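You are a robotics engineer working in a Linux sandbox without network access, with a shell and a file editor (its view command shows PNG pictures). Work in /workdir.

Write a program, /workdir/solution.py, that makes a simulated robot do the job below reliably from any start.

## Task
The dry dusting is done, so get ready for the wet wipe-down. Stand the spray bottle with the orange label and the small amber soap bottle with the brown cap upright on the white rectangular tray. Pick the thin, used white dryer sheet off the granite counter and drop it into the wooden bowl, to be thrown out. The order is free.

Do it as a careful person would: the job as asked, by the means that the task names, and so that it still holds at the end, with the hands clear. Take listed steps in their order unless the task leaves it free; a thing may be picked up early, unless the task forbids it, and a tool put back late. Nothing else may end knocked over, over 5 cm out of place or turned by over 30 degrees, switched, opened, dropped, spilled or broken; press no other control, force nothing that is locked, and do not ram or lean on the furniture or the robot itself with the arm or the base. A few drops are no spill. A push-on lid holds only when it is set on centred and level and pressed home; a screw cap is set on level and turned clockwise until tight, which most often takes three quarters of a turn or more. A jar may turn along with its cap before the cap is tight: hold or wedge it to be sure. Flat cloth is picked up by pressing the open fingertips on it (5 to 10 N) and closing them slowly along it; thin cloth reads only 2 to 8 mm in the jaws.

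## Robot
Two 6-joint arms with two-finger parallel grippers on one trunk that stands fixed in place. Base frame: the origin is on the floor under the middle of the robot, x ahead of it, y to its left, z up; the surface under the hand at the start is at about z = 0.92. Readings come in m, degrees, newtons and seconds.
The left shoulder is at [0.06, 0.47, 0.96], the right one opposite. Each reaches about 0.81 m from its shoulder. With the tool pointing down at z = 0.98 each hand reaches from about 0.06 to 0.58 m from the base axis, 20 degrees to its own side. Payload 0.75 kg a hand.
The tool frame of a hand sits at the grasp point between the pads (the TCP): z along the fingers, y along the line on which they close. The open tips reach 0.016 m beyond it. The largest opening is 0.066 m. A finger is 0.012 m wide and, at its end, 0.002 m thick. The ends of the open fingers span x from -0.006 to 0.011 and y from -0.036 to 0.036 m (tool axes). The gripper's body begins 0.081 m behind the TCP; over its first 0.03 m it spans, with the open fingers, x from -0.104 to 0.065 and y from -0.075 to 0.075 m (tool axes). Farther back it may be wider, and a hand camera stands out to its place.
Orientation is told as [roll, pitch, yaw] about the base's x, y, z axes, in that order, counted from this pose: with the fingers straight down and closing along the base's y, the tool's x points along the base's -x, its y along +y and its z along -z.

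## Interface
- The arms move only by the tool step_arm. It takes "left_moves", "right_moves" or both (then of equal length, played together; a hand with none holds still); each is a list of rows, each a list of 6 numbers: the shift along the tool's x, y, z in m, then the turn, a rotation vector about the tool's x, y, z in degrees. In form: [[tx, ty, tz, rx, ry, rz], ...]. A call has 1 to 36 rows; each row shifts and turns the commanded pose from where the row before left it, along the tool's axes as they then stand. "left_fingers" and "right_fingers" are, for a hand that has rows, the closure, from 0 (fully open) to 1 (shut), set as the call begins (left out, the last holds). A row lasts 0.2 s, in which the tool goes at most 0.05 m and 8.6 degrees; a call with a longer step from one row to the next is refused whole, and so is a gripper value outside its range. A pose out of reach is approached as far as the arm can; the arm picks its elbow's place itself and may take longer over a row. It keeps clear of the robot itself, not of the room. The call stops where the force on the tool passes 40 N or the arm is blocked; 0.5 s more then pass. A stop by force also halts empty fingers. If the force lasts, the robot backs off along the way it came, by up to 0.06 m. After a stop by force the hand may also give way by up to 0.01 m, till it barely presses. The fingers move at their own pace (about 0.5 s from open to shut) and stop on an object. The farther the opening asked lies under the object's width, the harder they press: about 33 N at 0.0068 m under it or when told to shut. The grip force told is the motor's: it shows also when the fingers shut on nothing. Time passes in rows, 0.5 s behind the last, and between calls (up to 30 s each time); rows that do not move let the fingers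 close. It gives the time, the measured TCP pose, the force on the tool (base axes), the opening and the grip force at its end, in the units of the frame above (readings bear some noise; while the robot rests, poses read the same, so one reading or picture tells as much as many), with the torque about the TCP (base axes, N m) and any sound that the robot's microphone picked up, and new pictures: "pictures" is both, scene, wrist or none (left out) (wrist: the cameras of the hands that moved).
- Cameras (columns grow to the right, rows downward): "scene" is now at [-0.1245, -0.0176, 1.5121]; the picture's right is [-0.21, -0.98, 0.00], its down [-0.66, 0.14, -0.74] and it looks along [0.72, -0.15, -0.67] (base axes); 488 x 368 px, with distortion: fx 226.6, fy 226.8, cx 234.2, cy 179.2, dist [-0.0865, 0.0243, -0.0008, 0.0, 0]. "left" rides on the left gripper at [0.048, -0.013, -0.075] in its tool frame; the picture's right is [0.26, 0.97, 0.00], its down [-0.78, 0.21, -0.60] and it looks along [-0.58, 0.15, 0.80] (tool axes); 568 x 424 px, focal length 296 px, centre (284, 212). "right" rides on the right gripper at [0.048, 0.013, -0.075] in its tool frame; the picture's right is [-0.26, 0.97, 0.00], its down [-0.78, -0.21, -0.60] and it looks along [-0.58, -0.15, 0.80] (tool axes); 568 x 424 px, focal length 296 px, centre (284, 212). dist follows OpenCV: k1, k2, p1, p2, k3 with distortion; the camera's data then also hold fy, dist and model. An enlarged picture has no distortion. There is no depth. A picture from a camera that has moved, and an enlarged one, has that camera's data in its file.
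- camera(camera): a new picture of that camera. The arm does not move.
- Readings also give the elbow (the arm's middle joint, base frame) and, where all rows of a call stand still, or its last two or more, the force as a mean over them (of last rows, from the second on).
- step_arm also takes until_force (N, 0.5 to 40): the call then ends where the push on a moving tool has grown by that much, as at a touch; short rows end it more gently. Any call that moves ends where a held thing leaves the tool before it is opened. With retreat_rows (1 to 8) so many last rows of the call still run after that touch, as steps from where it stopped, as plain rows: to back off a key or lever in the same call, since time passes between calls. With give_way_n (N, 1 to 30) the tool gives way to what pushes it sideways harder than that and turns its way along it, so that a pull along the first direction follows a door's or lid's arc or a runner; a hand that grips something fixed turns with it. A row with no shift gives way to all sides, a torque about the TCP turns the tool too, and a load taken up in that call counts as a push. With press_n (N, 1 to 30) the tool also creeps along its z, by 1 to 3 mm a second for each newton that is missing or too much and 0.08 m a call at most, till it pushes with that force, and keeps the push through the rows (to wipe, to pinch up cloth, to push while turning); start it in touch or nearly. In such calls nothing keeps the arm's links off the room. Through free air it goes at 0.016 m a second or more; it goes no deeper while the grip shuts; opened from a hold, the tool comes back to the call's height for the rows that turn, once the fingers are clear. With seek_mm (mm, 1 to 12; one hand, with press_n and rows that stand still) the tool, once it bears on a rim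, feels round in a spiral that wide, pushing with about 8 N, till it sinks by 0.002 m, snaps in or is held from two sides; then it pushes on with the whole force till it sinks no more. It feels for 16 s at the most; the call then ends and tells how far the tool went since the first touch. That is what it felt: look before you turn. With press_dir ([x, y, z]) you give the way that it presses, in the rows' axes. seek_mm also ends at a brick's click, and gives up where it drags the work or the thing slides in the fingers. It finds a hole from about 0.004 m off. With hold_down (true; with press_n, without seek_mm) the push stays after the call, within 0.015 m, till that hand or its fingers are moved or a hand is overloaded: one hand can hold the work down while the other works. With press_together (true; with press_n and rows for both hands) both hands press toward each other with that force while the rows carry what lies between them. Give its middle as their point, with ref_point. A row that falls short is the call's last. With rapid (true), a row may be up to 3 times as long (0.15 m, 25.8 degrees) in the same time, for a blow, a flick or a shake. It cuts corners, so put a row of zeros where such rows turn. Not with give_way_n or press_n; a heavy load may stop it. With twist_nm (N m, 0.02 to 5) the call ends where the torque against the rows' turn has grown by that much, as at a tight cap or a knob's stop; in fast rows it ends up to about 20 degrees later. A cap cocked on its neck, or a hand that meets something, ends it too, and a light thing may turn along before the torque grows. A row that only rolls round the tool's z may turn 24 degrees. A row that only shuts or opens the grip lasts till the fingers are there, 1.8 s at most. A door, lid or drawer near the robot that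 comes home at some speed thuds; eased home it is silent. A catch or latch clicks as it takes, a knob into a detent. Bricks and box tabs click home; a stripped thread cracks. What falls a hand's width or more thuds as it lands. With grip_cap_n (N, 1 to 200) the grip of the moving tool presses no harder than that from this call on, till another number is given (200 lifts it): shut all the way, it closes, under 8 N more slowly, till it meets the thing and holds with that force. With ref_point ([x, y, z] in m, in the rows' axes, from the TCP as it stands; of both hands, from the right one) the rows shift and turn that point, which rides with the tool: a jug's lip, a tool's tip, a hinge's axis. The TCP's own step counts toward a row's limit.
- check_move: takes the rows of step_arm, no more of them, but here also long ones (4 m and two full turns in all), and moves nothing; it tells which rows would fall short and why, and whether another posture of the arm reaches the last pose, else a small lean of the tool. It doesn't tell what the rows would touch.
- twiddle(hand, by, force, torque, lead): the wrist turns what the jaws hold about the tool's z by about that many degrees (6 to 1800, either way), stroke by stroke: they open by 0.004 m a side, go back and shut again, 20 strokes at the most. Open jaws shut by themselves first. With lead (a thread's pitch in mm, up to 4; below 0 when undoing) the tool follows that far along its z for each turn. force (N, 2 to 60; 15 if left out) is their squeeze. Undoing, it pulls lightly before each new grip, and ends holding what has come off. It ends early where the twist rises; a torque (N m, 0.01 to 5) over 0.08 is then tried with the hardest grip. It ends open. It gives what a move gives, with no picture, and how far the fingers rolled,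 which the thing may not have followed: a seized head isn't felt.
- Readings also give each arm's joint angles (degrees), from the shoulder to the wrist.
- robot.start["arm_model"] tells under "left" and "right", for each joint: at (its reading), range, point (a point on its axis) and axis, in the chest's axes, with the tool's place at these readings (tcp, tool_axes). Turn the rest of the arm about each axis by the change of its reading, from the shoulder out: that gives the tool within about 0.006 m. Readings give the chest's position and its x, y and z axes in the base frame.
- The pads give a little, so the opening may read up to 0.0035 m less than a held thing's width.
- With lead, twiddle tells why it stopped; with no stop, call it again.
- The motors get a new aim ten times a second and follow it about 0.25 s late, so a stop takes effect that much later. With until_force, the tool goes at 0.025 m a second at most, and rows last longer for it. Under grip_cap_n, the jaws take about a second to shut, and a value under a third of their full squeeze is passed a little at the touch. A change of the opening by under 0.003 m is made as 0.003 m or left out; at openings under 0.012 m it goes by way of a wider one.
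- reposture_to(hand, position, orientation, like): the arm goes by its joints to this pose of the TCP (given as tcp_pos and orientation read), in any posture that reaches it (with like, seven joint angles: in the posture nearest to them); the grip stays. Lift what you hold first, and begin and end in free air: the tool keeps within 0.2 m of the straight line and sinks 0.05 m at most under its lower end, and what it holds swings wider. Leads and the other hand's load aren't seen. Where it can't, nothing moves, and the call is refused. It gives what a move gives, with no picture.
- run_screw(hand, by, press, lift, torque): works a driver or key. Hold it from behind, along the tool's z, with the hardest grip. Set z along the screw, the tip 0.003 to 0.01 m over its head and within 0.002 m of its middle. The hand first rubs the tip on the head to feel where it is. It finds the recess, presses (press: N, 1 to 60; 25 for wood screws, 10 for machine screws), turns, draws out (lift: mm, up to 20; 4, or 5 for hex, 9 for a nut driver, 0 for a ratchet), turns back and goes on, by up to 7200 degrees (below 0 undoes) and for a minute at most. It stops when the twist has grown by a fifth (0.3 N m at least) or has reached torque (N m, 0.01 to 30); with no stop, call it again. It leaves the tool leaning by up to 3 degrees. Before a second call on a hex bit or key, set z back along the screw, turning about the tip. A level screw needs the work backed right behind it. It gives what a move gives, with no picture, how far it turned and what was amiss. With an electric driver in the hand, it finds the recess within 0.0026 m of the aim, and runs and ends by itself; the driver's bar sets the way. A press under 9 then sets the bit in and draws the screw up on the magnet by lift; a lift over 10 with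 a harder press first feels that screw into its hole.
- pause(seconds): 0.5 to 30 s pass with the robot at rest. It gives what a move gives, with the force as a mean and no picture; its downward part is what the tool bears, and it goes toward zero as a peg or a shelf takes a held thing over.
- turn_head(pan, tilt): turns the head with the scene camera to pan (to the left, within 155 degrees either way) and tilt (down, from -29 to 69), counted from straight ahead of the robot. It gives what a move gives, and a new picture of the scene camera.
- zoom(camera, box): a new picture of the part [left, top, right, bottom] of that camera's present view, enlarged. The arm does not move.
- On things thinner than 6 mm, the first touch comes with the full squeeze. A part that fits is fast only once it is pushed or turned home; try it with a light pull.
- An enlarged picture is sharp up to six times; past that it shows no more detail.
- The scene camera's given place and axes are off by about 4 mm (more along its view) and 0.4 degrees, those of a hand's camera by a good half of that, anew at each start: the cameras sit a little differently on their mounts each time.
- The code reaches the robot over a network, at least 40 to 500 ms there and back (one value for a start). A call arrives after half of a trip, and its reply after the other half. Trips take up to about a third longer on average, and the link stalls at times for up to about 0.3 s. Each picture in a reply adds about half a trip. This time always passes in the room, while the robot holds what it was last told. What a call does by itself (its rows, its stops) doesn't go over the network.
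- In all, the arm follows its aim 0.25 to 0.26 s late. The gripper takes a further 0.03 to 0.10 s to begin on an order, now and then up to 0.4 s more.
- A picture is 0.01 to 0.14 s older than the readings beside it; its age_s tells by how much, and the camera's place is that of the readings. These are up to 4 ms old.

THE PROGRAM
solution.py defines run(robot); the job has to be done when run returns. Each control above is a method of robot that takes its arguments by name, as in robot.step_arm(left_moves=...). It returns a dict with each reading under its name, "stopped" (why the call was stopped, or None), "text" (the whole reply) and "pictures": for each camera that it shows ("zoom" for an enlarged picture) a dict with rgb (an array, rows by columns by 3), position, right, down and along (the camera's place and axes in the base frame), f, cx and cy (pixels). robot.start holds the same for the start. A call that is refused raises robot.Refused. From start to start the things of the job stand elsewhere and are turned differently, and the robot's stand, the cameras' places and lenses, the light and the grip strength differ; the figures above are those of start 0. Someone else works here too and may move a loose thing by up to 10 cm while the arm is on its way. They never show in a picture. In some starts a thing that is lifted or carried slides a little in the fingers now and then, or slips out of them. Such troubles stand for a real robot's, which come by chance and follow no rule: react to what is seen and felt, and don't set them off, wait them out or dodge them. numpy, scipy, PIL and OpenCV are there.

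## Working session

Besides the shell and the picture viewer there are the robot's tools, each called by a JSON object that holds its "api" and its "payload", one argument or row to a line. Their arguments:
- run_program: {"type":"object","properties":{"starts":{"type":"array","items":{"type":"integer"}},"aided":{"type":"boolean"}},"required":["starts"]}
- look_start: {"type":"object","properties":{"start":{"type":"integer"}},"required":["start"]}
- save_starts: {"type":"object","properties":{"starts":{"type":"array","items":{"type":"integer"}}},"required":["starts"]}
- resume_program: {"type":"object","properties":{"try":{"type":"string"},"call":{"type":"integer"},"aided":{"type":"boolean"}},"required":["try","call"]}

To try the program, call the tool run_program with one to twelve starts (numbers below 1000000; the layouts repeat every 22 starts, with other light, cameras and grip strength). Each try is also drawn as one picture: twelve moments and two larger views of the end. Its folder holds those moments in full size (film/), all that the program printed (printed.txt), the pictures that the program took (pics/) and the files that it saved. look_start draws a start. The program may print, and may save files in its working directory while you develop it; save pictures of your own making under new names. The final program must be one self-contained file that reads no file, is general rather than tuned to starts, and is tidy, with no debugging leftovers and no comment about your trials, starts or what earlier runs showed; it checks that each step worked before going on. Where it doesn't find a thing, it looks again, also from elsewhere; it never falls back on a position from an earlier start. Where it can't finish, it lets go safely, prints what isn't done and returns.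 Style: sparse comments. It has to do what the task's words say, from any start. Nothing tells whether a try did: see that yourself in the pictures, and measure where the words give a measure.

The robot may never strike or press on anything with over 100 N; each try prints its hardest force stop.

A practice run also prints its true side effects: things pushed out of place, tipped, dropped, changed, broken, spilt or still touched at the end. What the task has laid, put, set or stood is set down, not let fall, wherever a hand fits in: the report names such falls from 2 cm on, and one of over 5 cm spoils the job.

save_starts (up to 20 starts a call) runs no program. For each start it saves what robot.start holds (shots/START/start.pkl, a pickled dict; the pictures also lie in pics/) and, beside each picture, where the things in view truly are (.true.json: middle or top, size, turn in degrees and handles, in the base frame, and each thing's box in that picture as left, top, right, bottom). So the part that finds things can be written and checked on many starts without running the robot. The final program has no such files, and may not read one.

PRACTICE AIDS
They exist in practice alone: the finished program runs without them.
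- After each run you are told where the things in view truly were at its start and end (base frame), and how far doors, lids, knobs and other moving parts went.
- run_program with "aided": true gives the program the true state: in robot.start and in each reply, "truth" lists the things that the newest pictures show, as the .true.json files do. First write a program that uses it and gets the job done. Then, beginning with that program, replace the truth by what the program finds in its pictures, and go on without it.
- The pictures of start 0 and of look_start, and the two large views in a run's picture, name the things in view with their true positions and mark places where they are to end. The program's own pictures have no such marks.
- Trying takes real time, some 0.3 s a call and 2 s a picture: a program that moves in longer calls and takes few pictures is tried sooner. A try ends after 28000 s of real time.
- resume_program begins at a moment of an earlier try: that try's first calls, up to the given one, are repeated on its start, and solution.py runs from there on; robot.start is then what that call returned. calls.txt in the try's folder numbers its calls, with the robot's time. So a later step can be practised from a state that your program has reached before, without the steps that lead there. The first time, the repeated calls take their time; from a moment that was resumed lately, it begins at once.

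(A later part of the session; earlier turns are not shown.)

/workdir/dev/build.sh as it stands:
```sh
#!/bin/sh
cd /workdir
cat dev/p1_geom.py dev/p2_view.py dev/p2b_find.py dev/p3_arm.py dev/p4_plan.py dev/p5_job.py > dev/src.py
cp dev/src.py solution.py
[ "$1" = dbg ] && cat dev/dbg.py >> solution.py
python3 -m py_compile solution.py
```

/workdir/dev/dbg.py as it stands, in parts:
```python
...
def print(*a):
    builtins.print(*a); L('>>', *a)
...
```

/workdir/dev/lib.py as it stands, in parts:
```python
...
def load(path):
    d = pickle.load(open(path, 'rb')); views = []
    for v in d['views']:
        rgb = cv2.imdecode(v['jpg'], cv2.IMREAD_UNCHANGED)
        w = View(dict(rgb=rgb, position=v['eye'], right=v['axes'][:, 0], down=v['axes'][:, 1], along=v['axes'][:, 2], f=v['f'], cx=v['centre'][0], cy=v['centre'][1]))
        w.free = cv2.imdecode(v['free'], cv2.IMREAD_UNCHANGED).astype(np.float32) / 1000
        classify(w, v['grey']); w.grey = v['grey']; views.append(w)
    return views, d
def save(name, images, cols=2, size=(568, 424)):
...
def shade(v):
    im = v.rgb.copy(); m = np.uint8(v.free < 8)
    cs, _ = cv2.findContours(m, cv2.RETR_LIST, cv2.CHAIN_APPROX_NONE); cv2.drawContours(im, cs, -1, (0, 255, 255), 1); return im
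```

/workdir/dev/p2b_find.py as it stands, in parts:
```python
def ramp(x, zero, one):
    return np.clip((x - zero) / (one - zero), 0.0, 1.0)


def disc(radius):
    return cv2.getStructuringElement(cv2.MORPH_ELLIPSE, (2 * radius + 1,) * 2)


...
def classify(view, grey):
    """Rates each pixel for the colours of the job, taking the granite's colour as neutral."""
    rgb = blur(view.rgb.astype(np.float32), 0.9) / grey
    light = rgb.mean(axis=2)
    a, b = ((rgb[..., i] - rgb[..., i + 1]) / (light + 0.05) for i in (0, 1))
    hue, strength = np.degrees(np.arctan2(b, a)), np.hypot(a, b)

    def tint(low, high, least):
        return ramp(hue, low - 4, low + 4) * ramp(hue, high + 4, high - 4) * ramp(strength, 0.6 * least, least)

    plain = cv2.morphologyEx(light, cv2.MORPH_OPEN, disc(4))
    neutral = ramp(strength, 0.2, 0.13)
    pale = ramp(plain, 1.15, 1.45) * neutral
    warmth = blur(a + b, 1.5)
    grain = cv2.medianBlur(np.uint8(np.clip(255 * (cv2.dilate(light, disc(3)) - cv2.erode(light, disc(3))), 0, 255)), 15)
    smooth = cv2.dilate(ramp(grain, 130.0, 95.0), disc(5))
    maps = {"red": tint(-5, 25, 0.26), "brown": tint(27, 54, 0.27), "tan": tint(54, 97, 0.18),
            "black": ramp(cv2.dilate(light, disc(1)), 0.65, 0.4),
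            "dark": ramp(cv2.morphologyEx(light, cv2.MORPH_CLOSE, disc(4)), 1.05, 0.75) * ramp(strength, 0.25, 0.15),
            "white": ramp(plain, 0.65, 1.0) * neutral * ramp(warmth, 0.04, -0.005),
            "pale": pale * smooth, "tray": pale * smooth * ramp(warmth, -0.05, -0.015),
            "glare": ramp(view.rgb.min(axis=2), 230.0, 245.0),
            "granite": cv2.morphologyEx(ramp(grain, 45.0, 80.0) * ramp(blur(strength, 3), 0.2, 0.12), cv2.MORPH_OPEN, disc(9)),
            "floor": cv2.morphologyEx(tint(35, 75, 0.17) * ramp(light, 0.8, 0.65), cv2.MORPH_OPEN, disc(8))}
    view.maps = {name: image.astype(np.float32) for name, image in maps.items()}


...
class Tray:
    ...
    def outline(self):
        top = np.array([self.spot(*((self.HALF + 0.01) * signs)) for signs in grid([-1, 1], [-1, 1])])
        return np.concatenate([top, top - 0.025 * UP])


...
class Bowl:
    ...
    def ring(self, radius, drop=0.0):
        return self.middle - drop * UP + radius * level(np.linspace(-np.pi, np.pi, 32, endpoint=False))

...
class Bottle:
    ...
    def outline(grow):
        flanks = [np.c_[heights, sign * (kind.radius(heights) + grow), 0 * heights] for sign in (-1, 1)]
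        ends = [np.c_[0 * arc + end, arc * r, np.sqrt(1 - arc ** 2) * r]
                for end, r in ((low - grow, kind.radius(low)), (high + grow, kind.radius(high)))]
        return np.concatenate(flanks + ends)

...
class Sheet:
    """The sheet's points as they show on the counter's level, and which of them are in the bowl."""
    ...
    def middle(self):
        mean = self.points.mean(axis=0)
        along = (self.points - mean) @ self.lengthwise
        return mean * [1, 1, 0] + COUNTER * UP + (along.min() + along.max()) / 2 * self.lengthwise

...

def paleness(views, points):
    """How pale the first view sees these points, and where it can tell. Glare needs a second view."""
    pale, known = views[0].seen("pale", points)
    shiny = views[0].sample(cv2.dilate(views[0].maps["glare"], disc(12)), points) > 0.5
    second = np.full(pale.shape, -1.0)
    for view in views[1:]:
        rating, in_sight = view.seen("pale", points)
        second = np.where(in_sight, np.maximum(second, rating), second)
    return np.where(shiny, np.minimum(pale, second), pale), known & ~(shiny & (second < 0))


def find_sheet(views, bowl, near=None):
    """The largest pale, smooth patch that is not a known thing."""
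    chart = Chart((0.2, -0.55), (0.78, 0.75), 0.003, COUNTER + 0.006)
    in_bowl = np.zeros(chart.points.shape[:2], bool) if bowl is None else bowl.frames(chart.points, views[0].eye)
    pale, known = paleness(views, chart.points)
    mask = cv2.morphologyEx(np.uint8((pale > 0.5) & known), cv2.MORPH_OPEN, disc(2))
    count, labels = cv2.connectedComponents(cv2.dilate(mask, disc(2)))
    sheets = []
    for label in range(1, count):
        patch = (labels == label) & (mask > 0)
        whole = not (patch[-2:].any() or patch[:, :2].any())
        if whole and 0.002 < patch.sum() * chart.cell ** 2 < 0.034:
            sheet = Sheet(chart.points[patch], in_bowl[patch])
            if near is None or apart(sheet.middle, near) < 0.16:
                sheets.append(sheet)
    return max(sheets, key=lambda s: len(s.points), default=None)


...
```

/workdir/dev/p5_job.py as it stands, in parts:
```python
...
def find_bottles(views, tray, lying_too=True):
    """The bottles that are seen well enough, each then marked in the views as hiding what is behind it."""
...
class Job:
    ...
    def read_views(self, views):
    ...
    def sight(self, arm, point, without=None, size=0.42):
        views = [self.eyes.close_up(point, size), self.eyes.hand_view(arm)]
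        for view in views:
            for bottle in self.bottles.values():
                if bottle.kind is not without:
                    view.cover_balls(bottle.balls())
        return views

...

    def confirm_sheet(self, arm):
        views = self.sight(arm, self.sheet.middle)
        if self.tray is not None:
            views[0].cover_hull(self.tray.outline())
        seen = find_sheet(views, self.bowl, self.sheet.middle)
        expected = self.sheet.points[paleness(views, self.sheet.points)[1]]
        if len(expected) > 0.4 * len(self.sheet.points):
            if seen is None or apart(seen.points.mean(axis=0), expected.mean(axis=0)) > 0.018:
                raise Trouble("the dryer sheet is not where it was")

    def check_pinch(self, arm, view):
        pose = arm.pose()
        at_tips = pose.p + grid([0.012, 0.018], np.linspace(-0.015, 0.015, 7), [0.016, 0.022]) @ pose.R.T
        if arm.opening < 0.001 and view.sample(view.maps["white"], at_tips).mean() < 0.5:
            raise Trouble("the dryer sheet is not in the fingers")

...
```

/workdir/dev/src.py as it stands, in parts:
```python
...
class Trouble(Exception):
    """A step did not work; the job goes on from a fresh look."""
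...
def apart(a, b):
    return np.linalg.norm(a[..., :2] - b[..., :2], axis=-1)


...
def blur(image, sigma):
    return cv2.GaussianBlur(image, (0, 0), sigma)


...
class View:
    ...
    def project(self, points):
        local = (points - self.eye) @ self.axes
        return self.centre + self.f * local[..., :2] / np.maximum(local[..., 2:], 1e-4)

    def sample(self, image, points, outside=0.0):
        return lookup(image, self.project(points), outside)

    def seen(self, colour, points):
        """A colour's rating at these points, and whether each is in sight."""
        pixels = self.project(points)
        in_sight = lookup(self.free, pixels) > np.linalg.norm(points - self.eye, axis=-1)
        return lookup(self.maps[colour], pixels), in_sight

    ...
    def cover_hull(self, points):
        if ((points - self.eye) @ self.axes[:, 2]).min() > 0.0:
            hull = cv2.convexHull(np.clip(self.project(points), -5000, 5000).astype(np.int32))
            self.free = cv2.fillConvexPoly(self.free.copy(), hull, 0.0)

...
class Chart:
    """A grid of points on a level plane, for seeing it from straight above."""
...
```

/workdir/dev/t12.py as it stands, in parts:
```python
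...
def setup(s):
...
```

{"api": "run_program", "payload": {
  "starts": [40,41,42,43],
  "aided": true
}}

```text
start 40: the program ran to its end; ended at 313 s after 218 calls; force stops 0; side effects: none; picture: runs/010_start40/film.png
truly, at the start (base frame, m): surface spray bottle middle [0.39, -0.22, 1.011], turned 180.0 degrees; decor riser top [0.47, -0.35, 0.959], turned 0.0 degrees; soap bottle middle [0.663, -0.164, 0.99], turned 148.0 degrees; used dryer sheet middle [0.421, -0.054, 0.925], its own corners [[0.389, -0.168, 0.933], [0.48, -0.151, 0.92], [0.442, 0.027, 0.955], [0.461, 0.018, 0.932]], 62% lying open; wooden bowl middle [0.386, 0.281, 0.946], turned 3.0 degrees; surface spray head middle [0.396, -0.22, 1.039], turned 180.0 degrees; surface spray nozzle middle [0.431, -0.22, 1.131], turned to -0.0 degrees (shut -90.0, open 0.0); decor riser middle [0.47, -0.35, 0.94], turned 0.0 degrees; flip lid middle [0.663, -0.164, 1.067], turned to -0.0 degrees (shut 0.0, open 150.0); cap middle [0.663, -0.164, 1.055], turned 148.0 degrees; window spray trigger middle [0.611, 0.215, 1.137], turned to -0.0 degrees (shut 0.0, open 17.0); window spray head middle [0.64, 0.217, 1.061], turned 4.0 degrees
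truly, at the end (base frame, m): surface spray bottle middle [0.531, -0.349, 1.051], turned 151.0 degrees; decor riser top [0.47, -0.35, 0.959], turned 0.0 degrees; soap bottle middle [0.398, -0.344, 1.03], turned -51.0 degrees; used dryer sheet middle [0.385, 0.295, 0.942], its own corners [[0.39, 0.212, 0.946], [0.45, 0.247, 0.942], [0.4, 0.324, 0.972], [0.418, 0.322, 0.951]], 36% lying open; wooden bowl middle [0.386, 0.281, 0.946], turned 3.0 degrees; flip lid middle [0.398, -0.344, 1.107], turned to -0.0 degrees (shut 0.0, open 150.0); cap middle [0.398, -0.344, 1.095], turned -51.0 degrees; surface spray head middle [0.536, -0.351, 1.079], turned 151.0 degrees; surface spray trigger middle [0.556, -0.362, 1.143], turned to -0.0 degrees (shut 0.0, open 17.0); surface spray nozzle middle [0.567, -0.368, 1.171], turned to -0.0 degrees (shut -90.0, open 0.0); decor riser middle [0.47, -0.35, 0.94], turned 0.0 degrees; window spray nozzle middle [0.596, 0.214, 1.166], turned to -0.0 degrees (shut -90.0, open 0.0); window spray trigger middle [0.611, 0.215, 1.137], turned to -0.0 degrees (shut 0.0, open 17.0)
truly, parts that move: surface spray nozzle turns from -90 (shut) to 0 (open) degrees: -0 at the start, -0 to -0 on the way, -0 at the end; flip lid turns from 0 (shut) to 150 (open) degrees: -0 at the start, -0 to -0 on the way, -0 at the end; window spray trigger turns from 0 (shut) to 17 (open) degrees: -0 at the start, -0 to -0 on the way, -0 at the end; window spray nozzle turns from -90 (shut) to 0 (open) degrees: -0 at the start, -0 to -0 on the way, -0 at the end; surface spray trigger turns from 0 (shut) to 17 (open) degrees: -0 at the start, -0 to -0 on the way, -0 at the end; box flap turns from 0 (shut) to 170 (open) degrees: -0 at the start, -0 to -0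 on the way, -0 at the end; degreaser spray trigger turns from 0 (shut) to 17 (open) degrees: -0 at the start, -0 to -0 on the way, -0 at the end; degreaser spray nozzle turns from -90 (shut) to 0 (open) degrees: -90 at the start, -90 to -90 on the way, -90 at the end
the right hand takes the soap bottle
practice drop
the right hand takes the spray bottle
the right hand takes the soap bottle
the left hand takes the dryer sheet
the dryer sheet is not where it was
the left hand takes the dryer sheet
the dryer sheet is not where it was
the left hand takes the dryer sheet
done: both bottles stand on the tray and the dryer sheet is in the bowl

start 41: the program ran to its end; ended at 432 s after 278 calls; force stops 0; side effects: none; picture: runs/010_start41/film.png
truly, at the start (base frame, m): surface spray bottle middle [0.34, 0.03, 1.011], turned 180.0 degrees; decor riser top [0.42, -0.1, 0.959], turned 0.0 degrees; soap bottle middle [0.516, 0.095, 0.99], turned -90.0 degrees; used dryer sheet middle [0.371, 0.196, 0.925], its own corners [[0.339, 0.082, 0.933], [0.43, 0.099, 0.92], [0.392, 0.277, 0.955], [0.411, 0.268, 0.932]], 62% lying open; wooden bowl middle [0.352, 0.459, 0.946], turned 178.0 degrees; surface spray head middle [0.346, 0.03, 1.039], turned 180.0 degrees; flip lid middle [0.516, 0.095, 1.067], turned to -0.0 degrees (shut 0.0, open 150.0); cap middle [0.516, 0.095, 1.055], turned -90.0 degrees; countertop bin middle [0.565, -0.405, 0.995], turned 0.0 degrees; window spray head middle [0.59, 0.467, 1.061], turned 4.0 degrees; decor riser middle [0.42, -0.1, 0.94], turned 0.0 degrees; window spray bottle middle [0.598, 0.468, 1.032], turned 4.0 degrees; degreaser spray trigger middle [0.669, 0.437, 1.139], turned to -0.0 degrees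 (shut 0.0, open 17.0)
truly, at the end (base frame, m): surface spray bottle middle [0.475, -0.1, 1.051], turned 178.0 degrees; decor riser top [0.42, -0.1, 0.959], turned 0.0 degrees; soap bottle middle [0.367, -0.101, 1.03], turned 158.0 degrees; used dryer sheet middle [0.351, 0.452, 0.943], its own corners [[0.351, 0.378, 0.954], [0.388, 0.387, 0.972], [0.368, 0.493, 0.962], [0.389, 0.486, 0.941]], 35% lying open; wooden bowl middle [0.352, 0.459, 0.946], turned 178.0 degrees; window spray nozzle middle [0.546, 0.464, 1.166], turned to -0.0 degrees (shut -90.0, open 0.0); window spray trigger middle [0.561, 0.465, 1.137], turned to -0.0 degrees (shut 0.0, open 17.0); window spray head middle [0.59, 0.467, 1.061], turned 4.0 degrees; flip lid middle [0.367, -0.101, 1.107], turned to -0.0 degrees (shut 0.0, open 150.0); cap middle [0.367, -0.101, 1.095], turned 158.0 degrees; countertop bin middle [0.565, -0.405, 0.995], turned 0.0 degrees; surface spray head middle [0.481, -0.1, 1.079], turned 178.0 degrees; window spray bottle middle [0.598, 0.468, 1.032], turned 4.0 degrees; degreaser spray trigger middle [0.669, 0.437, 1.139], turned to -0.0 degrees (shut 0.0, open 17.0); degreaser spray head middle [0.674, 0.458, 1.058], turned 76.0 degrees; surface spray trigger middle [0.503, -0.101, 1.143], turned to -0.0 degrees (shut 0.0, open 17.0)
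truly, parts that move: flip lid turns from 0 (shut) to 150 (open) degrees: -0 at the start, -0 to -0 on the way, -0 at the end; degreaser spray trigger turns from 0 (shut) to 17 (open) degrees: -0 at the start, -0 to -0 on the way, -0 at the end; window spray trigger turns from 0 (shut) to 17 (open) degrees: -0 at the start, -0 to -0 on the way, -0 at the end; window spray nozzle turns from -90 (shut) to 0 (open) degrees: -0 at the start, -0 to -0 on the way, -0 at the end; degreaser spray nozzle turns from -90 (shut) to 0 (open) degrees: -90 at the start, -90 to -90 on the way, -90 at the end; surface spray nozzle turns from -90 (shut) to 0 (open) degrees: -0 at the start, -0 to -0 on the way, -0 at the end; surface spray trigger turns from 0 (shut) to 17 (open) degrees: -0 at the start, -0 to -0 on the way, -0 at the end; box flap turns from 0 (shut) to 170 (open) degrees: -0 at the start, -0 to -0 on the way, -0 at the end
the right hand takes the spray bottle
the left hand takes the soap bottle
practice drop
the left hand takes the soap bottle
the left hand takes the dryer sheet
the left hand takes the dryer sheet
the dryer sheet is not in the fingers
the left hand takes the dryer sheet
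the dryer sheet is not in the fingers
the left hand takes the dryer sheet
the dryer sheet is not in the fingers
the left hand takes the dryer sheet
the dryer sheet is not in the fingers
not done: the dryer sheet is not seen in the bowl

start 42: the program ran to its end; ended at 230 s after 172 calls; force stops 0; side effects: none; picture: runs/010_start42/film.png
truly, at the start (base frame, m): surface spray bottle middle [0.34, 0.03, 1.011], turned 180.0 degrees; decor riser top [0.42, -0.1, 0.959], turned 0.0 degrees; soap bottle middle [0.49, 0.065, 0.99], turned -103.0 degrees; used dryer sheet middle [0.371, 0.196, 0.925], its own corners [[0.339, 0.082, 0.933], [0.43, 0.099, 0.92], [0.392, 0.277, 0.955], [0.411, 0.268, 0.932]], 62% lying open; wooden bowl middle [0.412, 0.491, 0.946], turned -6.0 degrees; surface spray head middle [0.346, 0.03, 1.039], turned 180.0 degrees; flip lid middle [0.49, 0.065, 1.067], turned to -0.0 degrees (shut 0.0, open 150.0); cap middle [0.49, 0.065, 1.055], turned -103.0 degrees; countertop bin middle [0.565, -0.405, 0.995], turned 0.0 degrees; window spray trigger middle [0.561, 0.465, 1.137], turned to -0.0 degrees (shut 0.0, open 17.0); decor riser middle [0.42, -0.1, 0.94], turned 0.0 degrees; window spray bottle middle [0.598, 0.468, 1.032], turned 4.0 degrees; microfibre rag middle [0.664, 0.217, 0.927], its own corners [[0.737, 0.249, 0.933], [0.722, 0.274, 0.928], [0.729, 0.274, 0.923], [0.728, 0.261, 0.935]], 26% lying open
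truly, at the end (base frame, m): surface spray bottle middle [0.473, -0.099, 1.051], turned 168.0 degrees; decor riser top [0.42, -0.1, 0.959], turned 0.0 degrees; soap bottle middle [0.366, -0.103, 1.03], turned -166.0 degrees; used dryer sheet middle [0.412, 0.492, 0.939], its own corners [[0.453, 0.424, 0.954], [0.472, 0.463, 0.979], [0.392, 0.529, 0.958], [0.409, 0.528, 0.953]], 33% lying open; wooden bowl middle [0.412, 0.491, 0.946], turned -6.0 degrees; window spray trigger middle [0.561, 0.465, 1.137], turned to -0.0 degrees (shut 0.0, open 17.0); window spray head middle [0.59, 0.467, 1.061], turned 4.0 degrees; flip lid middle [0.366, -0.102, 1.107], turned to -0.0 degrees (shut 0.0, open 150.0); cap middle [0.366, -0.103, 1.095], turned -166.0 degrees; countertop bin middle [0.565, -0.405, 0.995], turned 0.0 degrees; surface spray head middle [0.478, -0.1, 1.079], turned 168.0 degrees; surface spray nozzle middle [0.513, -0.107, 1.171], turned to -0.0 degrees (shut -90.0, open 0.0); surface spray trigger middle [0.5, -0.105, 1.143], turned to -0.0 degrees (shut 0.0, open 17.0); window spray bottle middle [0.598, 0.468, 1.032], turned 4.0 degrees; degreaser spray trigger middle [0.669, 0.437, 1.139], turned to -0.0 degrees (shut 0.0, open 17.0); degreaser spray head middle [0.674, 0.458, 1.058], turned 76.0 degrees
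truly, parts that move: flip lid turns from 0 (shut) to 150 (open) degrees: -0 at the start, -0 to -0 on the way, -0 at the end; window spray trigger turns from 0 (shut) to 17 (open) degrees: -0 at the start, -0 to -0 on the way, -0 at the end; degreaser spray trigger turns from 0 (shut) to 17 (open) degrees: -0 at the start, -0 to -0 on the way, -0 at the end; window spray nozzle turns from -90 (shut) to 0 (open) degrees: -0 at the start, -0 to -0 on the way, -0 at the end; degreaser spray nozzle turns from -90 (shut) to 0 (open) degrees: -90 at the start, -90 to -90 on the way, -90 at the end; surface spray nozzle turns from -90 (shut) to 0 (open) degrees: -0 at the start, -0 to -0 on the way, -0 at the end; surface spray trigger turns from 0 (shut) to 17 (open) degrees: -0 at the start, -0 to -0 on the way, -0 at the end; box flap turns from 0 (shut) to 170 (open) degrees: -0 at the start, -0 to -0 on the way, -0 at the end
the right hand takes the spray bottle
the left hand takes the soap bottle
practice drop
the left hand takes the soap bottle
the left hand takes the dryer sheet
done: both bottles stand on the tray and the dryer sheet is in the bowl

start 43: the program ran to its end; ended at 181 s after 151 calls; force stops 0; side effects: none; picture: runs/010_start43/film.png
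truly, at the start (base frame, m): surface spray bottle middle [0.34, -0.17, 1.011], turned 180.0 degrees; decor riser top [0.42, -0.3, 0.959], turned 0.0 degrees; soap bottle middle [0.539, -0.058, 0.99], turned -144.0 degrees; used dryer sheet middle [0.371, -0.004, 0.925], its own corners [[0.339, -0.118, 0.933], [0.43, -0.101, 0.92], [0.392, 0.077, 0.955], [0.411, 0.068, 0.932]], 62% lying open; wooden bowl middle [0.316, 0.226, 0.946], turned 175.0 degrees; surface spray head middle [0.346, -0.17, 1.039], turned 180.0 degrees; surface spray nozzle middle [0.381, -0.17, 1.131], turned to -0.0 degrees (shut -90.0, open 0.0); decor riser middle [0.42, -0.3, 0.94], turned 0.0 degrees; flip lid middle [0.539, -0.058, 1.067], turned to -0.0 degrees (shut 0.0, open 150.0); cap middle [0.539, -0.058, 1.055], turned -144.0 degrees; window spray nozzle middle [0.546, 0.264, 1.166], turned to -0.0 degrees (shut -90.0, open 0.0); window spray trigger middle [0.561, 0.265, 1.137], turned to -0.0 degrees (shut 0.0, open 17.0); window spray head middle [0.59, 0.267, 1.061], turned 4.0 degrees; window spray bottle middle [0.598, 0.268, 1.032], turned 4.0 degrees; degreaser spray head middle [0.674, 0.258, 1.058], turned 76.0 degrees; degreaser spray trigger middle [0.669, 0.237, 1.139], turned to -0.0 degrees (shut 0.0, open 17.0)
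truly, at the end (base frame, m): surface spray bottle middle [0.477, -0.298, 1.051], turned 155.0 degrees; decor riser top [0.42, -0.3, 0.959], turned 0.0 degrees; soap bottle middle [0.366, -0.303, 1.03], turned -142.0 degrees; used dryer sheet middle [0.317, 0.233, 0.94], its own corners [[0.29, 0.155, 0.949], [0.362, 0.164, 0.961], [0.337, 0.259, 0.97], [0.355, 0.248, 0.954]], 37% lying open; wooden bowl middle [0.316, 0.226, 0.946], turned 175.0 degrees; flip lid middle [0.366, -0.303, 1.107], turned to -0.0 degrees (shut 0.0, open 150.0); cap middle [0.366, -0.303, 1.095], turned -142.0 degrees; surface spray head middle [0.483, -0.3, 1.079], turned 155.0 degrees; surface spray nozzle middle [0.515, -0.315, 1.171], turned to -0.0 degrees (shut -90.0, open 0.0); surface spray trigger middle [0.503, -0.309, 1.143], turned to -0.0 degrees (shut 0.0, open 17.0); window spray nozzle middle [0.546, 0.264, 1.166], turned to -0.0 degrees (shut -90.0, open 0.0); window spray trigger middle [0.561, 0.265, 1.137], turned to -0.0 degrees (shut 0.0, open 17.0); decor riser middle [0.42, -0.3, 0.94], turned 0.0 degrees; window spray head middle [0.59, 0.267, 1.061], turned 4.0 degrees
truly, parts that move: surface spray nozzle turns from -90 (shut) to 0 (open) degrees: -0 at the start, -0 to -0 on the way, -0 at the end; flip lid turns from 0 (shut) to 150 (open) degrees: -0 at the start, -0 to -0 on the way, -0 at the end; window spray nozzle turns from -90 (shut) to 0 (open) degrees: -0 at the start, -0 to -0 on the way, -0 at the end; window spray trigger turns from 0 (shut) to 17 (open) degrees: -0 at the start, -0 to -0 on the way, -0 at the end; degreaser spray trigger turns from 0 (shut) to 17 (open) degrees: -0 at the start, -0 to -0 on the way, -0 at the end; surface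 spray trigger turns from 0 (shut) to 17 (open) degrees: -0 at the start, -0 to -0 on the way, -0 at the end; box flap turns from 0 (shut) to 170 (open) degrees: -0 at the start, -0 to -0 on the way, -0 at the end
the right hand takes the spray bottle
the right hand takes the soap bottle
practice drop
the right hand takes the soap bottle
the left hand takes the dryer sheet
done: both bottles stand on the tray and the dryer sheet is in the bowl
```

```bash
cd /workdir/dev && python3 sum.py '010*'; cd ../runs; for s in 40 41; do echo == $s; grep -E 'find_sheet|PINCH' 010_start$s/log.txt | cut -c1-130 | tail -17; done
```

```text
010_start40 
   soap@21 h80 a44 > h80 a42 s1.00 z26 t2 
   !28 practice drop > h80 a42 s1.00 z-3 t1 > h80 a42 s1.00 z-21 t4 > h80 a42 s1.00 z6 t1 > h80 a42 s1.00 z-52 t1 
   elsewhere@75 
   spray@87 h147 a38 > h147 a38 s0.83 z25 t2 > h149 a38 s1.01 z46 t2 > h149 a36 s1.00 z-0 t1 
   elsewhere@127 
   soap@138 h80 a20 > h80 a20 s0.97 z38 t57 > h110 a7 s0.76 z13 t12 > h114 a6 s0.75 z-12 t1 
   !170 the dryer sheet is not where it was 
   !182 the dryer sheet is not where it was 
   pinch@198 w 0.0022 9.0 | end 0.012186, 1.0)
010_start41 
   spray@23 h147 a38 > h149 a39 s0.81 z17 t0 > h150 a39 s0.84 z20 t1 > h151 a39 s0.80 z-1 t1 
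   soap@58 h79 a44 > h80 a43 s1.01 z21 t4 
   !66 practice drop > h80 a43 s1.01 z4 t2 > h80 a43 s1.01 z-69 t0 
   elsewhere@105 
   soap@117 h77 a20 > h76 a19 s1.03 z37 t57 > h81 a19 s0.62 z50 t2 > h81 a19 s0.72 z-2 t1 
   pinch@151 w 0.0019 23.0 
   pinch@177 w 0.0 18.1 
   !179 the dryer sheet is not in the fingers 
   pinch@196 w 0.0 16.5 
   !201 the dryer sheet is not in the fingers 
   pinch@218 w 0.0 1.1 
   !223 the dryer sheet is not in the fingers 
   pinch@241 w 0.0 7.3 
   !246 the dryer sheet is not in the fingers 
   elsewhere@278 
   !278 not done: the dryer sheet is not seen in the bowl | end 0.011448, 0.0)
010_start42 
   spray@23 h146 a38 > h146 a38 s0.85 z28 t3 > h146 a38 s0.91 z15 t2 > h146 a37 s0.87 z1 t0 
   soap@59 h78 a44 > h78 a44 s1.03 z21 t3 
   !67 practice drop > h78 a44 s1.03 z-8 t0 > h78 a44 s1.03 z-72 t2 
   elsewhere@108 
   soap@119 h78 a20 > h79 a20 s1.03 z40 t57 > h78 a20 s0.63 z49 t3 > h79 a20 s0.71 z-2 t1 
   pinch@153 w 0.002 33.5 | end 0.010989, 1.0)
010_start43 
   spray@22 h148 a38 > h150 a40 s0.74 z19 t1 > h149 a39 s0.96 z45 t1 > h150 a37 s0.98 z-1 t1 
   soap@58 h79 a44 > h78 a43 s0.87 z21 t2 
   !66 practice drop > h129 a41 s1.11 z-40 t1 > h132 a39 s0.97 z-40 t1 
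   soap@98 h78 a44 > h76 a43 s0.81 z23 t4 > h78 a44 s1.08 z33 t3 > h79 a42 s1.02 z-1 t1 
   pinch@131 w 0.0019 33.1 | end 00000001, 1.0)
== 40
[11 8s]   find_sheet (array([ 0.4226, -0.0534,  0.92  ]), 0.017748, 0.0)
[61 72s]   find_sheet (array([ 0.4225, -0.0534,  0.92  ]), 0.017757000000000002, 0.0)
[75 97s]   find_sheet (array([ 0.4225, -0.0534,  0.92  ]), 0.017757000000000002, 0.0)
[113 144s]   find_sheet (array([ 0.4225, -0.0533,  0.92  ]), 0.017784, 0.0)
[127 169s]   find_sheet (array([ 0.4225, -0.0533,  0.92  ]), 0.017784, 0.0)
[167 231s]   find_sheet (array([ 0.4225, -0.0534,  0.92  ]), 0.017766, 0.0)
[167 231s] PINCH ('left', 0.17, array([ 0.4225, -0.0534,  0.937 ]), 'z', array([ 0.48, -0.23, -0.85]), 'y', array([0.43, 0.9 , 0. 
[170 240s]   find_sheet (array([ 0.4107, -0.0886,  0.92  ]), 0.009693, 0.0)
[179 246s]   find_sheet (array([ 0.4224, -0.0534,  0.92  ]), 0.017748, 0.0)
[179 246s] PINCH ('left', 0.17, array([ 0.4224, -0.0534,  0.937 ]), 'z', array([ 0.48, -0.23, -0.85]), 'y', array([0.43, 0.9 , 0. 
[182 256s]   find_sheet (array([ 0.4104, -0.0869,  0.92  ]), 0.00963, 0.0)
[191 262s]   find_sheet (array([ 0.4225, -0.0534,  0.92  ]), 0.017757000000000002, 0.0)
[191 262s] PINCH ('left', 0.17, array([ 0.4225, -0.0534,  0.937 ]), 'z', array([ 0.48, -0.23, -0.85]), 'y', array([0.43, 0.9 , 0. 
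[194 272s]   find_sheet (array([ 0.411 , -0.0868,  0.92  ]), 0.009846, 0.0)
[218 311s]   find_sheet (array([0.406 , 0.3175, 0.92  ]), 0.012186, 1.0)
== 41
[170 239s]   find_sheet (array([0.572 , 0.0768, 0.92  ]), 0.011502, 0.0)
[170 239s] PINCH ('left', 0.12, array([0.572 , 0.0768, 0.937 ]), 'z', array([ 0.2 , -0.49, -0.85]), 'y', array([0.92, 0.38, 0.  ])
[173 250s]   find_sheet (array([0.5808, 0.0719, 0.92  ]), 0.011115, 0.0)
[189 274s]   find_sheet (array([0.5733, 0.0774, 0.92  ]), 0.011457, 0.0)
[189 274s] PINCH ('left', 0.13, array([0.5733, 0.0774, 0.937 ]), 'z', array([ 0.29, -0.45, -0.85]), 'y', array([0.84, 0.54, 0.  ])
[192 285s]   find_sheet (array([0.5622, 0.0702, 0.92  ]), 0.009999000000000001, 0.0)
[211 317s]   find_sheet (array([0.5729, 0.0772, 0.92  ]), 0.011493, 0.0)
[211 317s] PINCH ('left', 0.13, array([0.5729, 0.0772, 0.937 ]), 'z', array([ 0.29, -0.45, -0.85]), 'y', array([0.84, 0.54, 0.  ])
[214 328s]   find_sheet (array([0.5641, 0.0682, 0.92  ]), 0.009414, 0.0)
[233 359s]   find_sheet (array([0.5733, 0.0774, 0.92  ]), 0.011484000000000001, 0.0)
[233 359s] PINCH ('left', 0.13, array([0.5733, 0.0774, 0.937 ]), 'z', array([ 0.29, -0.45, -0.85]), 'y', array([0.84, 0.54, 0.  ])
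[236 370s]   find_sheet (array([0.5631, 0.0696, 0.92  ]), 0.009738, 0.0)
[256 403s]   find_sheet (array([0.5733, 0.0774, 0.92  ]), 0.011430000000000001, 0.0)
[256 403s] PINCH None
[264 403s]   find_sheet (array([0.5733, 0.0774, 0.92  ]), 0.011448, 0.0)
[278 432s]   find_sheet (array([0.5733, 0.0774, 0.92  ]), 0.011448, 0.0)
[278 432s] PINCH None
```

```bash
cd /workdir/dev && export OMP_NUM_THREADS=1 && ls ../runs/010_start41/v1[67]* && cat > t27.py <<'EOF'
from lib import *
ims = []
views, d = load(glob.glob('/workdir/runs/010_start41/v170_survey.pkl')[0])
for v in views[:3]:
    c = v.project(np.array([0.52, 0.15, 0.92])).astype(int); w = 230 if v is views[0] else 200
    sl = np.s_[max(c[1]-int(w*.75),0):c[1]+int(w*.75), max(c[0]-w,0):c[0]+w]
    ims.append((v.rgb[sl], np.uint8(255*np.dstack([v.maps['glare'], v.maps['pale'], v.maps['tray']]))[sl]))
views, d = load('/workdir/runs/010_start40/v170_sight.pkl'); v = views[0]
ims.append((shade(v), np.uint8(255*np.dstack([v.maps['glare'], v.maps['pale'], v.maps['tray']]))))
save('a', [i[0] for i in ims] + [i[1] for i in ims], cols=4, size=(400, 300))
EOF
python3 t27.py
```

```text
../runs/010_start41/v170_survey.pkl
../runs/010_start41/v173_sight.pkl
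```

View /workdir/pics/a.png

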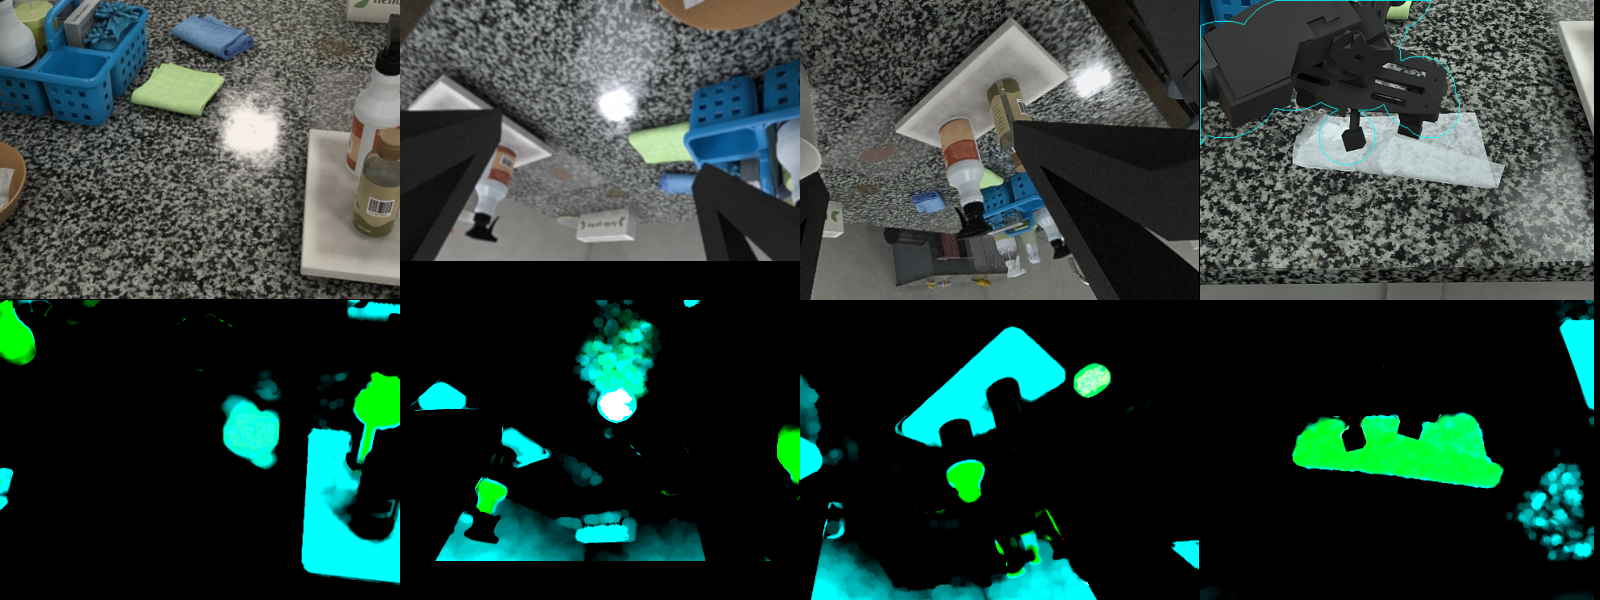

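```bash
cd /workdir/dev && export OMP_NUM_THREADS=1 && cat > t28.py <<'EOF'
from t12 import *
import re
for run in sorted(glob.glob('/workdir/runs/0[01][07890]_*')):
    fs = sorted(glob.glob(run + '/v*_survey.pkl'))
    if not fs: continue
    s = int(run.split('start')[1]); J = setup(s % 22); views, d = load(fs[0]); o = f'{s} '
    for v in views:
        rgb = blur(v.rgb.astype(np.float32), 2.5); ch = Chart((0.28, -0.6), (0.8, 0.6), 0.004)
        val = v.sample(rgb, ch.points).reshape(-1, 3); top = val[np.argsort(-val.sum(1))[20]]
        pts = J.sheet.points[apart(J.sheet.points, J.sheet.middle) < 0.07]; pale, ok = v.seen('pale', pts)
        sh = np.percentile(v.sample(rgb, pts)[ok], 90, axis=0) if ok.sum() > 50 else np.zeros(3)
        o += f"| {top.min():.0f}-{top.max():.0f} r{(top / v.grey).mean():.1f} sh {sh.max():.0f} r{(sh / v.grey).mean():.1f} p{(pale[ok] > .5).mean() if ok.sum() > 50 else -1:.1f} "
    print(o)
EOF
python3 t28.py
```

```text
23 | 254-255 r2.1 sh 238 r1.8 p0.9 | 240-242 r2.4 sh 215 r2.0 p1.0 | 233-255 r2.3 sh 192 r1.7 p0.0 
24 | 254-255 r2.5 sh 232 r2.1 p0.9 | 252-254 r2.7 sh 216 r2.1 p0.9 | 254-254 r2.6 sh 218 r2.1 p0.9 
25 | 254-254 r2.5 sh 204 r1.9 p0.9 | 254-254 r2.7 sh 201 r2.0 p1.0 | 242-246 r3.1 sh 200 r2.4 p0.4 
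26 | 249-255 r2.8 sh 182 r2.0 p0.9 | 254-254 r3.0 sh 196 r2.2 p0.9 | 245-252 r2.7 sh 182 r1.9 p0.8 
27 | 255-255 r2.5 sh 210 r2.0 p0.9 | 240-253 r3.0 sh 192 r2.3 p0.9 | 240-254 r3.1 sh 0 r0.0 p-1.0 
28 | 254-255 r2.7 sh 211 r2.1 p0.9 | 221-224 r2.7 sh 187 r2.2 p0.9 | 212-219 r2.5 sh 220 r2.4 p0.8 
29 | 251-254 r2.8 sh 185 r1.9 p0.9 | 254-254 r3.0 sh 185 r2.1 p0.9 | 254-255 r2.8 sh 202 r2.1 p0.1 
30 | 246-254 r2.8 sh 173 r1.9 p0.9 | 254-255 r2.4 sh 237 r2.1 p1.0 | 254-254 r2.5 sh 210 r1.9 p0.5 
31 | 210-221 r2.8 sh 170 r2.2 p0.9 | 255-255 r2.3 sh 236 r2.1 p0.7 | 234-245 r2.8 sh 188 r2.1 p0.9 
32 | 242-248 r2.5 sh 178 r1.8 p0.9 | 232-237 r2.3 sh 217 r2.1 p0.9 | 245-254 r2.7 sh 179 r1.8 p0.3 
33 | 254-255 r2.1 sh 238 r1.9 p0.9 | 232-240 r2.7 sh 186 r2.1 p1.0 | 254-254 r2.7 sh 165 r1.7 p0.1 
34 | 220-226 r2.8 sh 164 r2.0 p0.9 | 254-254 r3.0 sh 197 r2.2 p0.9 | 239-248 r3.3 sh 160 r2.1 p0.0 
35 | 247-253 r2.4 sh 201 r1.9 p0.9 | 253-254 r2.5 sh 214 r2.1 p0.9 | 230-254 r2.2 sh 212 r1.8 p0.7 
36 | 231-239 r2.5 sh 193 r2.0 p0.9 | 254-254 r2.8 sh 211 r2.3 p0.9 | 253-254 r2.6 sh 197 r1.9 p0.8 
37 | 254-254 r2.5 sh 212 r2.0 p0.9 | 221-235 r2.6 sh 198 r2.1 p0.9 | 252-254 r2.2 sh 176 r1.5 p0.0 
38 | 254-255 r2.7 sh 212 r2.2 p0.9 | 254-255 r2.5 sh 248 r2.2 p0.9 | 213-216 r2.4 sh 205 r2.2 p0.9 
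39 | 254-254 r2.9 sh 201 r2.2 p0.9 | 239-241 r2.9 sh 179 r2.0 p0.9 | 177-190 r2.6 sh 171 r2.3 p1.0 
40 | 255-255 r2.8 sh 208 r2.2 p0.9 | 255-255 r2.2 sh 238 r2.0 p0.9 | 254-254 r3.0 sh 199 r2.3 p0.9 
41 | 225-239 r2.6 sh 178 r2.0 p0.9 | 253-254 r2.8 sh 202 r2.1 p0.9 | 254-254 r2.3 sh 229 r2.0 p0.5 
42 | 240-243 r2.4 sh 190 r1.9 p0.9 | 250-255 r2.9 sh 192 r2.1 p0.9 | 252-254 r2.9 sh 160 r1.8 p0.0 
43 | 255-255 r2.8 sh 203 r2.1 p0.9 | 255-255 r2.6 sh 228 r2.2 p0.9 | 242-250 r2.8 sh 194 r2.1 p0.9 
```

```bash
cd /workdir/dev && export OMP_NUM_THREADS=1 && python3 - <<'EOF'
s = open('p2b_find.py').read()
s = s.replace('''"glare": ramp(view.rgb.min(axis=2), 230.0, 245.0),''', '''"glare": ramp(light / np.percentile(blur(light, 2.5), 99.95), 0.92, 0.97),''')
a, b = s.index("def paleness("), s.index("def find_sheet(")
s = s[:a] + '''def paleness(views, points):
    """How pale the first view sees these points. Where it may be dazzled, a second view must agree."""
    ratings = []
    for view in views:
        pale, in_sight = view.seen("pale", points)
        ratings.append((pale * in_sight, view.sample(cv2.dilate(view.maps["glare"], disc(12)), points) > 0.5))
    (pale, dazzled), *others = ratings
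    second = np.max([0 * pale] + [rating * ~shiny for rating, shiny in others], axis=0)
    return np.where(dazzled, np.minimum(pale, second), pale)


''' + s[b:]
s = s.replace("def find_sheet(views, bowl, near=None):", "def find_sheet(views, bowl):")
s = s.replace('''    """The largest pale, smooth patch that is not a known thing."""''', '''    """The largest pale, smooth patch that is not a known thing; what is in the bowl counts for more."""''')
s = s.replace('''    pale, known = paleness(views, chart.points)
    mask = cv2.morphologyEx(np.uint8((pale > 0.5) & known), cv2.MORPH_OPEN, disc(2))
''', '''    mask = cv2.morphologyEx(np.uint8(paleness(views, chart.points) > 0.5), cv2.MORPH_OPEN, disc(2))
''')
s = s.replace('''            sheet = Sheet(chart.points[patch], in_bowl[patch])
            if near is None or apart(sheet.middle, near) < 0.16:
                sheets.append(sheet)
    return max(sheets, key=lambda s: len(s.points), default=None)''', '''            sheets.append(Sheet(chart.points[patch], in_bowl[patch]))
    return max(sheets, key=lambda s: len(s.points) + 2 * s.in_bowl.sum(), default=None)''')
open('p2b_find.py', 'w').write(s)
s = open('p5_job.py').read()
a, b = s.index("    def confirm_sheet("), s.index("    def check_pinch(")
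s = s[:a] + '''    def confirm_sheet(self, arm):
        scene, _ = self.sight(arm, self.sheet.middle)
        pale, in_sight = scene.seen("pale", self.sheet.points)
        if in_sight.mean() > 0.15 and np.mean(pale[in_sight] > 0.4) < 0.78:
            raise Trouble("the dryer sheet is not where it was")

''' + s[b:]
open('p5_job.py', 'w').write(s)
EOF
./build.sh dbg; cat > t29.py <<'EOF'
from t12 import *
import re
for run in sorted(glob.glob('/workdir/runs/0[01][07890]_*')):
    if not glob.glob(run + '/v*_survey.pkl'): continue
    s = int(run.split('start')[1]); J = setup(s % 22); L = open(run + '/log.txt').read(); o = f'{s} '
    m = re.search(r'\[(\d+) \d+s\] >> the \w+ hand takes the dryer sheet', L); n = int(m.group(1))
    sv = [f for f in sorted(glob.glob(run + '/v*_survey.pkl')) if int(f[-14:-11]) <= n][-1]
    views, d = load(sv); J.read_views(views); T = setup(s % 22); sh = J.sheet
    o += f'{((sh.middle - T.sheet.middle)[:2]*1000).round()} {len(sh.points)*9e-6:.4f} '
    f = [f for f in sorted(glob.glob(run + '/v*_sight.pkl')) if int(f[-13:-10]) > n][0]; views, d = load(f)
    for shift in ([0,0,0], [.02,0,0], [0,.04,0], [0,-.04,0]):
        pale, ok = views[0].seen('pale', sh.points + shift); o += f' {ok.mean():.2f}/{np.mean(pale[ok] > 0.4):.2f}'
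    views, d = load(sorted(glob.glob(run + '/v*_survey.pkl'))[-1]); J.read_views(views)
    o += f' | end {len(J.sheet.points)*9e-6:.4f} in {J.sheet.in_bowl.mean():.2f}'
    bowl = J.bowl; J.read_views(views); vs = [copy(v) for v in views]; find_bottles(vs, J.tray)
    for v in vs: v.cover_hull(J.tray.outline()); v.cover_hull(bowl.ring(0.11))
    other = find_sheet(vs, None); o += f' other {other and (other.middle.round(2), round(len(other.points)*9e-6, 4))}'
    print(o, flush=True)
EOF
timeout 570 python3 t29.py
```

```text
23 [1. 0.] 0.0152  1.00/1.00 1.00/0.81 1.00/0.80 1.00/0.76 | end 0.0129 in 1.00 other None
24 [ 5. -2.] 0.0175  0.89/1.00 0.75/0.88 0.88/0.77 0.93/0.74 | end 0.0112 in 1.00 other None
25 [3. 2.] 0.0179  1.00/0.99 0.98/0.78 1.00/0.78 1.00/0.76 | end 0.0119 in 1.00 other None
26 [ 4. -3.] 0.0175  1.00/0.99 1.00/0.77 1.00/0.77 1.00/0.76 | end 0.0175 in 0.00 other (array([0.42, 0.14, 0.92]), 0.0175)
27 [4. 1.] 0.0176  1.00/0.99 0.99/0.78 1.00/0.78 1.00/0.76 | end 0.0123 in 1.00 other None
28 [7. 1.] 0.0184  0.87/0.99 0.75/0.91 0.84/0.76 0.91/0.74 | end 0.0114 in 1.00 other (array([ 0.25, -0.33,  0.92]), 0.0061)
29 [3. 1.] 0.0177  1.00/1.00 1.00/0.77 1.00/0.78 1.00/0.76 | end 0.0102 in 1.00 other None
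30 [ 5. -1.] 0.0174  1.00/1.00 1.00/0.77 1.00/0.78 1.00/0.76 | end 0.0110 in 1.00 other None
31 [ 5. -5.] 0.0178  0.94/0.98 0.82/0.84 0.93/0.76 0.97/0.74 | end 0.0126 in 1.00 other (array([ 0.34, -0.21,  0.92]), 0.0068)
32 [5. 0.] 0.0178  1.00/1.00 1.00/0.77 1.00/0.77 1.00/0.76 | end 0.0099 in 1.00 other None
33 [5. 2.] 0.0175  1.00/0.99 1.00/0.77 1.00/0.76 1.00/0.78 | end 0.0088 in 1.00 other None
34 [ 5. -2.] 0.0177  1.00/0.99 1.00/0.77 1.00/0.78 1.00/0.76 | end 0.0109 in 1.00 other (array([ 0.63, -0.47,  0.92]), 0.0034)
35 [ 6. -0.] 0.0175  1.00/1.00 1.00/0.77 1.00/0.78 1.00/0.76 | end 0.0087 in 1.00 other None
36 [ 6. -1.] 0.0177  1.00/0.99 1.00/0.77 1.00/0.78 1.00/0.76 | end 0.0092 in 1.00 other None
37 [-0.  3.] 0.0169  1.00/0.99 1.00/0.79 1.00/0.81 1.00/0.76 | end 0.0116 in 1.00 other (array([ 0.58, -0.47,  0.92]), 0.0025)
38 [ 5. -1.] 0.0182  0.88/0.97 0.74/0.89 0.84/0.75 0.93/0.73 | end 0.0107 in 1.00 other None
39 [ 4. -1.] 0.0176  0.93/0.97 0.80/0.86 0.91/0.76 0.96/0.73 | end 0.0109 in 1.00 other (array([ 0.25, -0.33,  0.92]), 0.0068)
40 [3. 2.] 0.0178  0.70/0.97 0.57/0.82 0.70/0.69 0.77/0.67 | end 0.0122 in 1.00 other (array([ 0.22, -0.27,  0.92]), 0.002)
41 [3. 3.] 0.0180  1.00/1.00 1.00/0.77 1.00/0.77 1.00/0.76 | end 0.0102 in 1.00 other None
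42 [4. 3.] 0.0180  1.00/0.99 1.00/0.77 1.00/0.77 1.00/0.76 | end 0.0110 in 1.00 other None
43 [ 5. -0.] 0.0178  0.99/0.99 0.92/0.82 0.99/0.78 0.99/0.76 | end 0.0135 in 1.00 other None
```

```bash
cd /workdir/dev && export OMP_NUM_THREADS=1 && sed -i 's/np.mean(pale\[in_sight\] > 0.4) < 0.78/np.mean(pale[in_sight] > 0.4) < 0.85/' p5_job.py && ./build.sh dbg && cat > t30.py <<'EOF'
from lib import *
ims = []
for run, p in (('007_start28', (0.25, -0.33)), ('008_start31', (0.34, -0.21)), ('008_start34', (0.63, -0.47))):
    views, d = load(sorted(glob.glob(f'/workdir/runs/{run}/v*_survey.pkl'))[-1]); v = views[0]
    c = v.project(np.r_[p, 0.92]).astype(int); w = 220
    sl = np.s_[max(c[1]-int(w*.75),0):c[1]+int(w*.75), max(c[0]-w,0):c[0]+w]
    im = v.rgb.copy(); cv2.circle(im, tuple(int(x) for x in c), 6, (255, 0, 0), 2)
    ims.append((im[sl], np.uint8(255*np.dstack([v.maps['glare'], v.maps['pale'], v.maps['tray']]))[sl]))
save('a', [i[0] for i in ims] + [i[1] for i in ims], cols=3, size=(400, 300))
EOF
python3 t30.py
```

```text
(no output)
```

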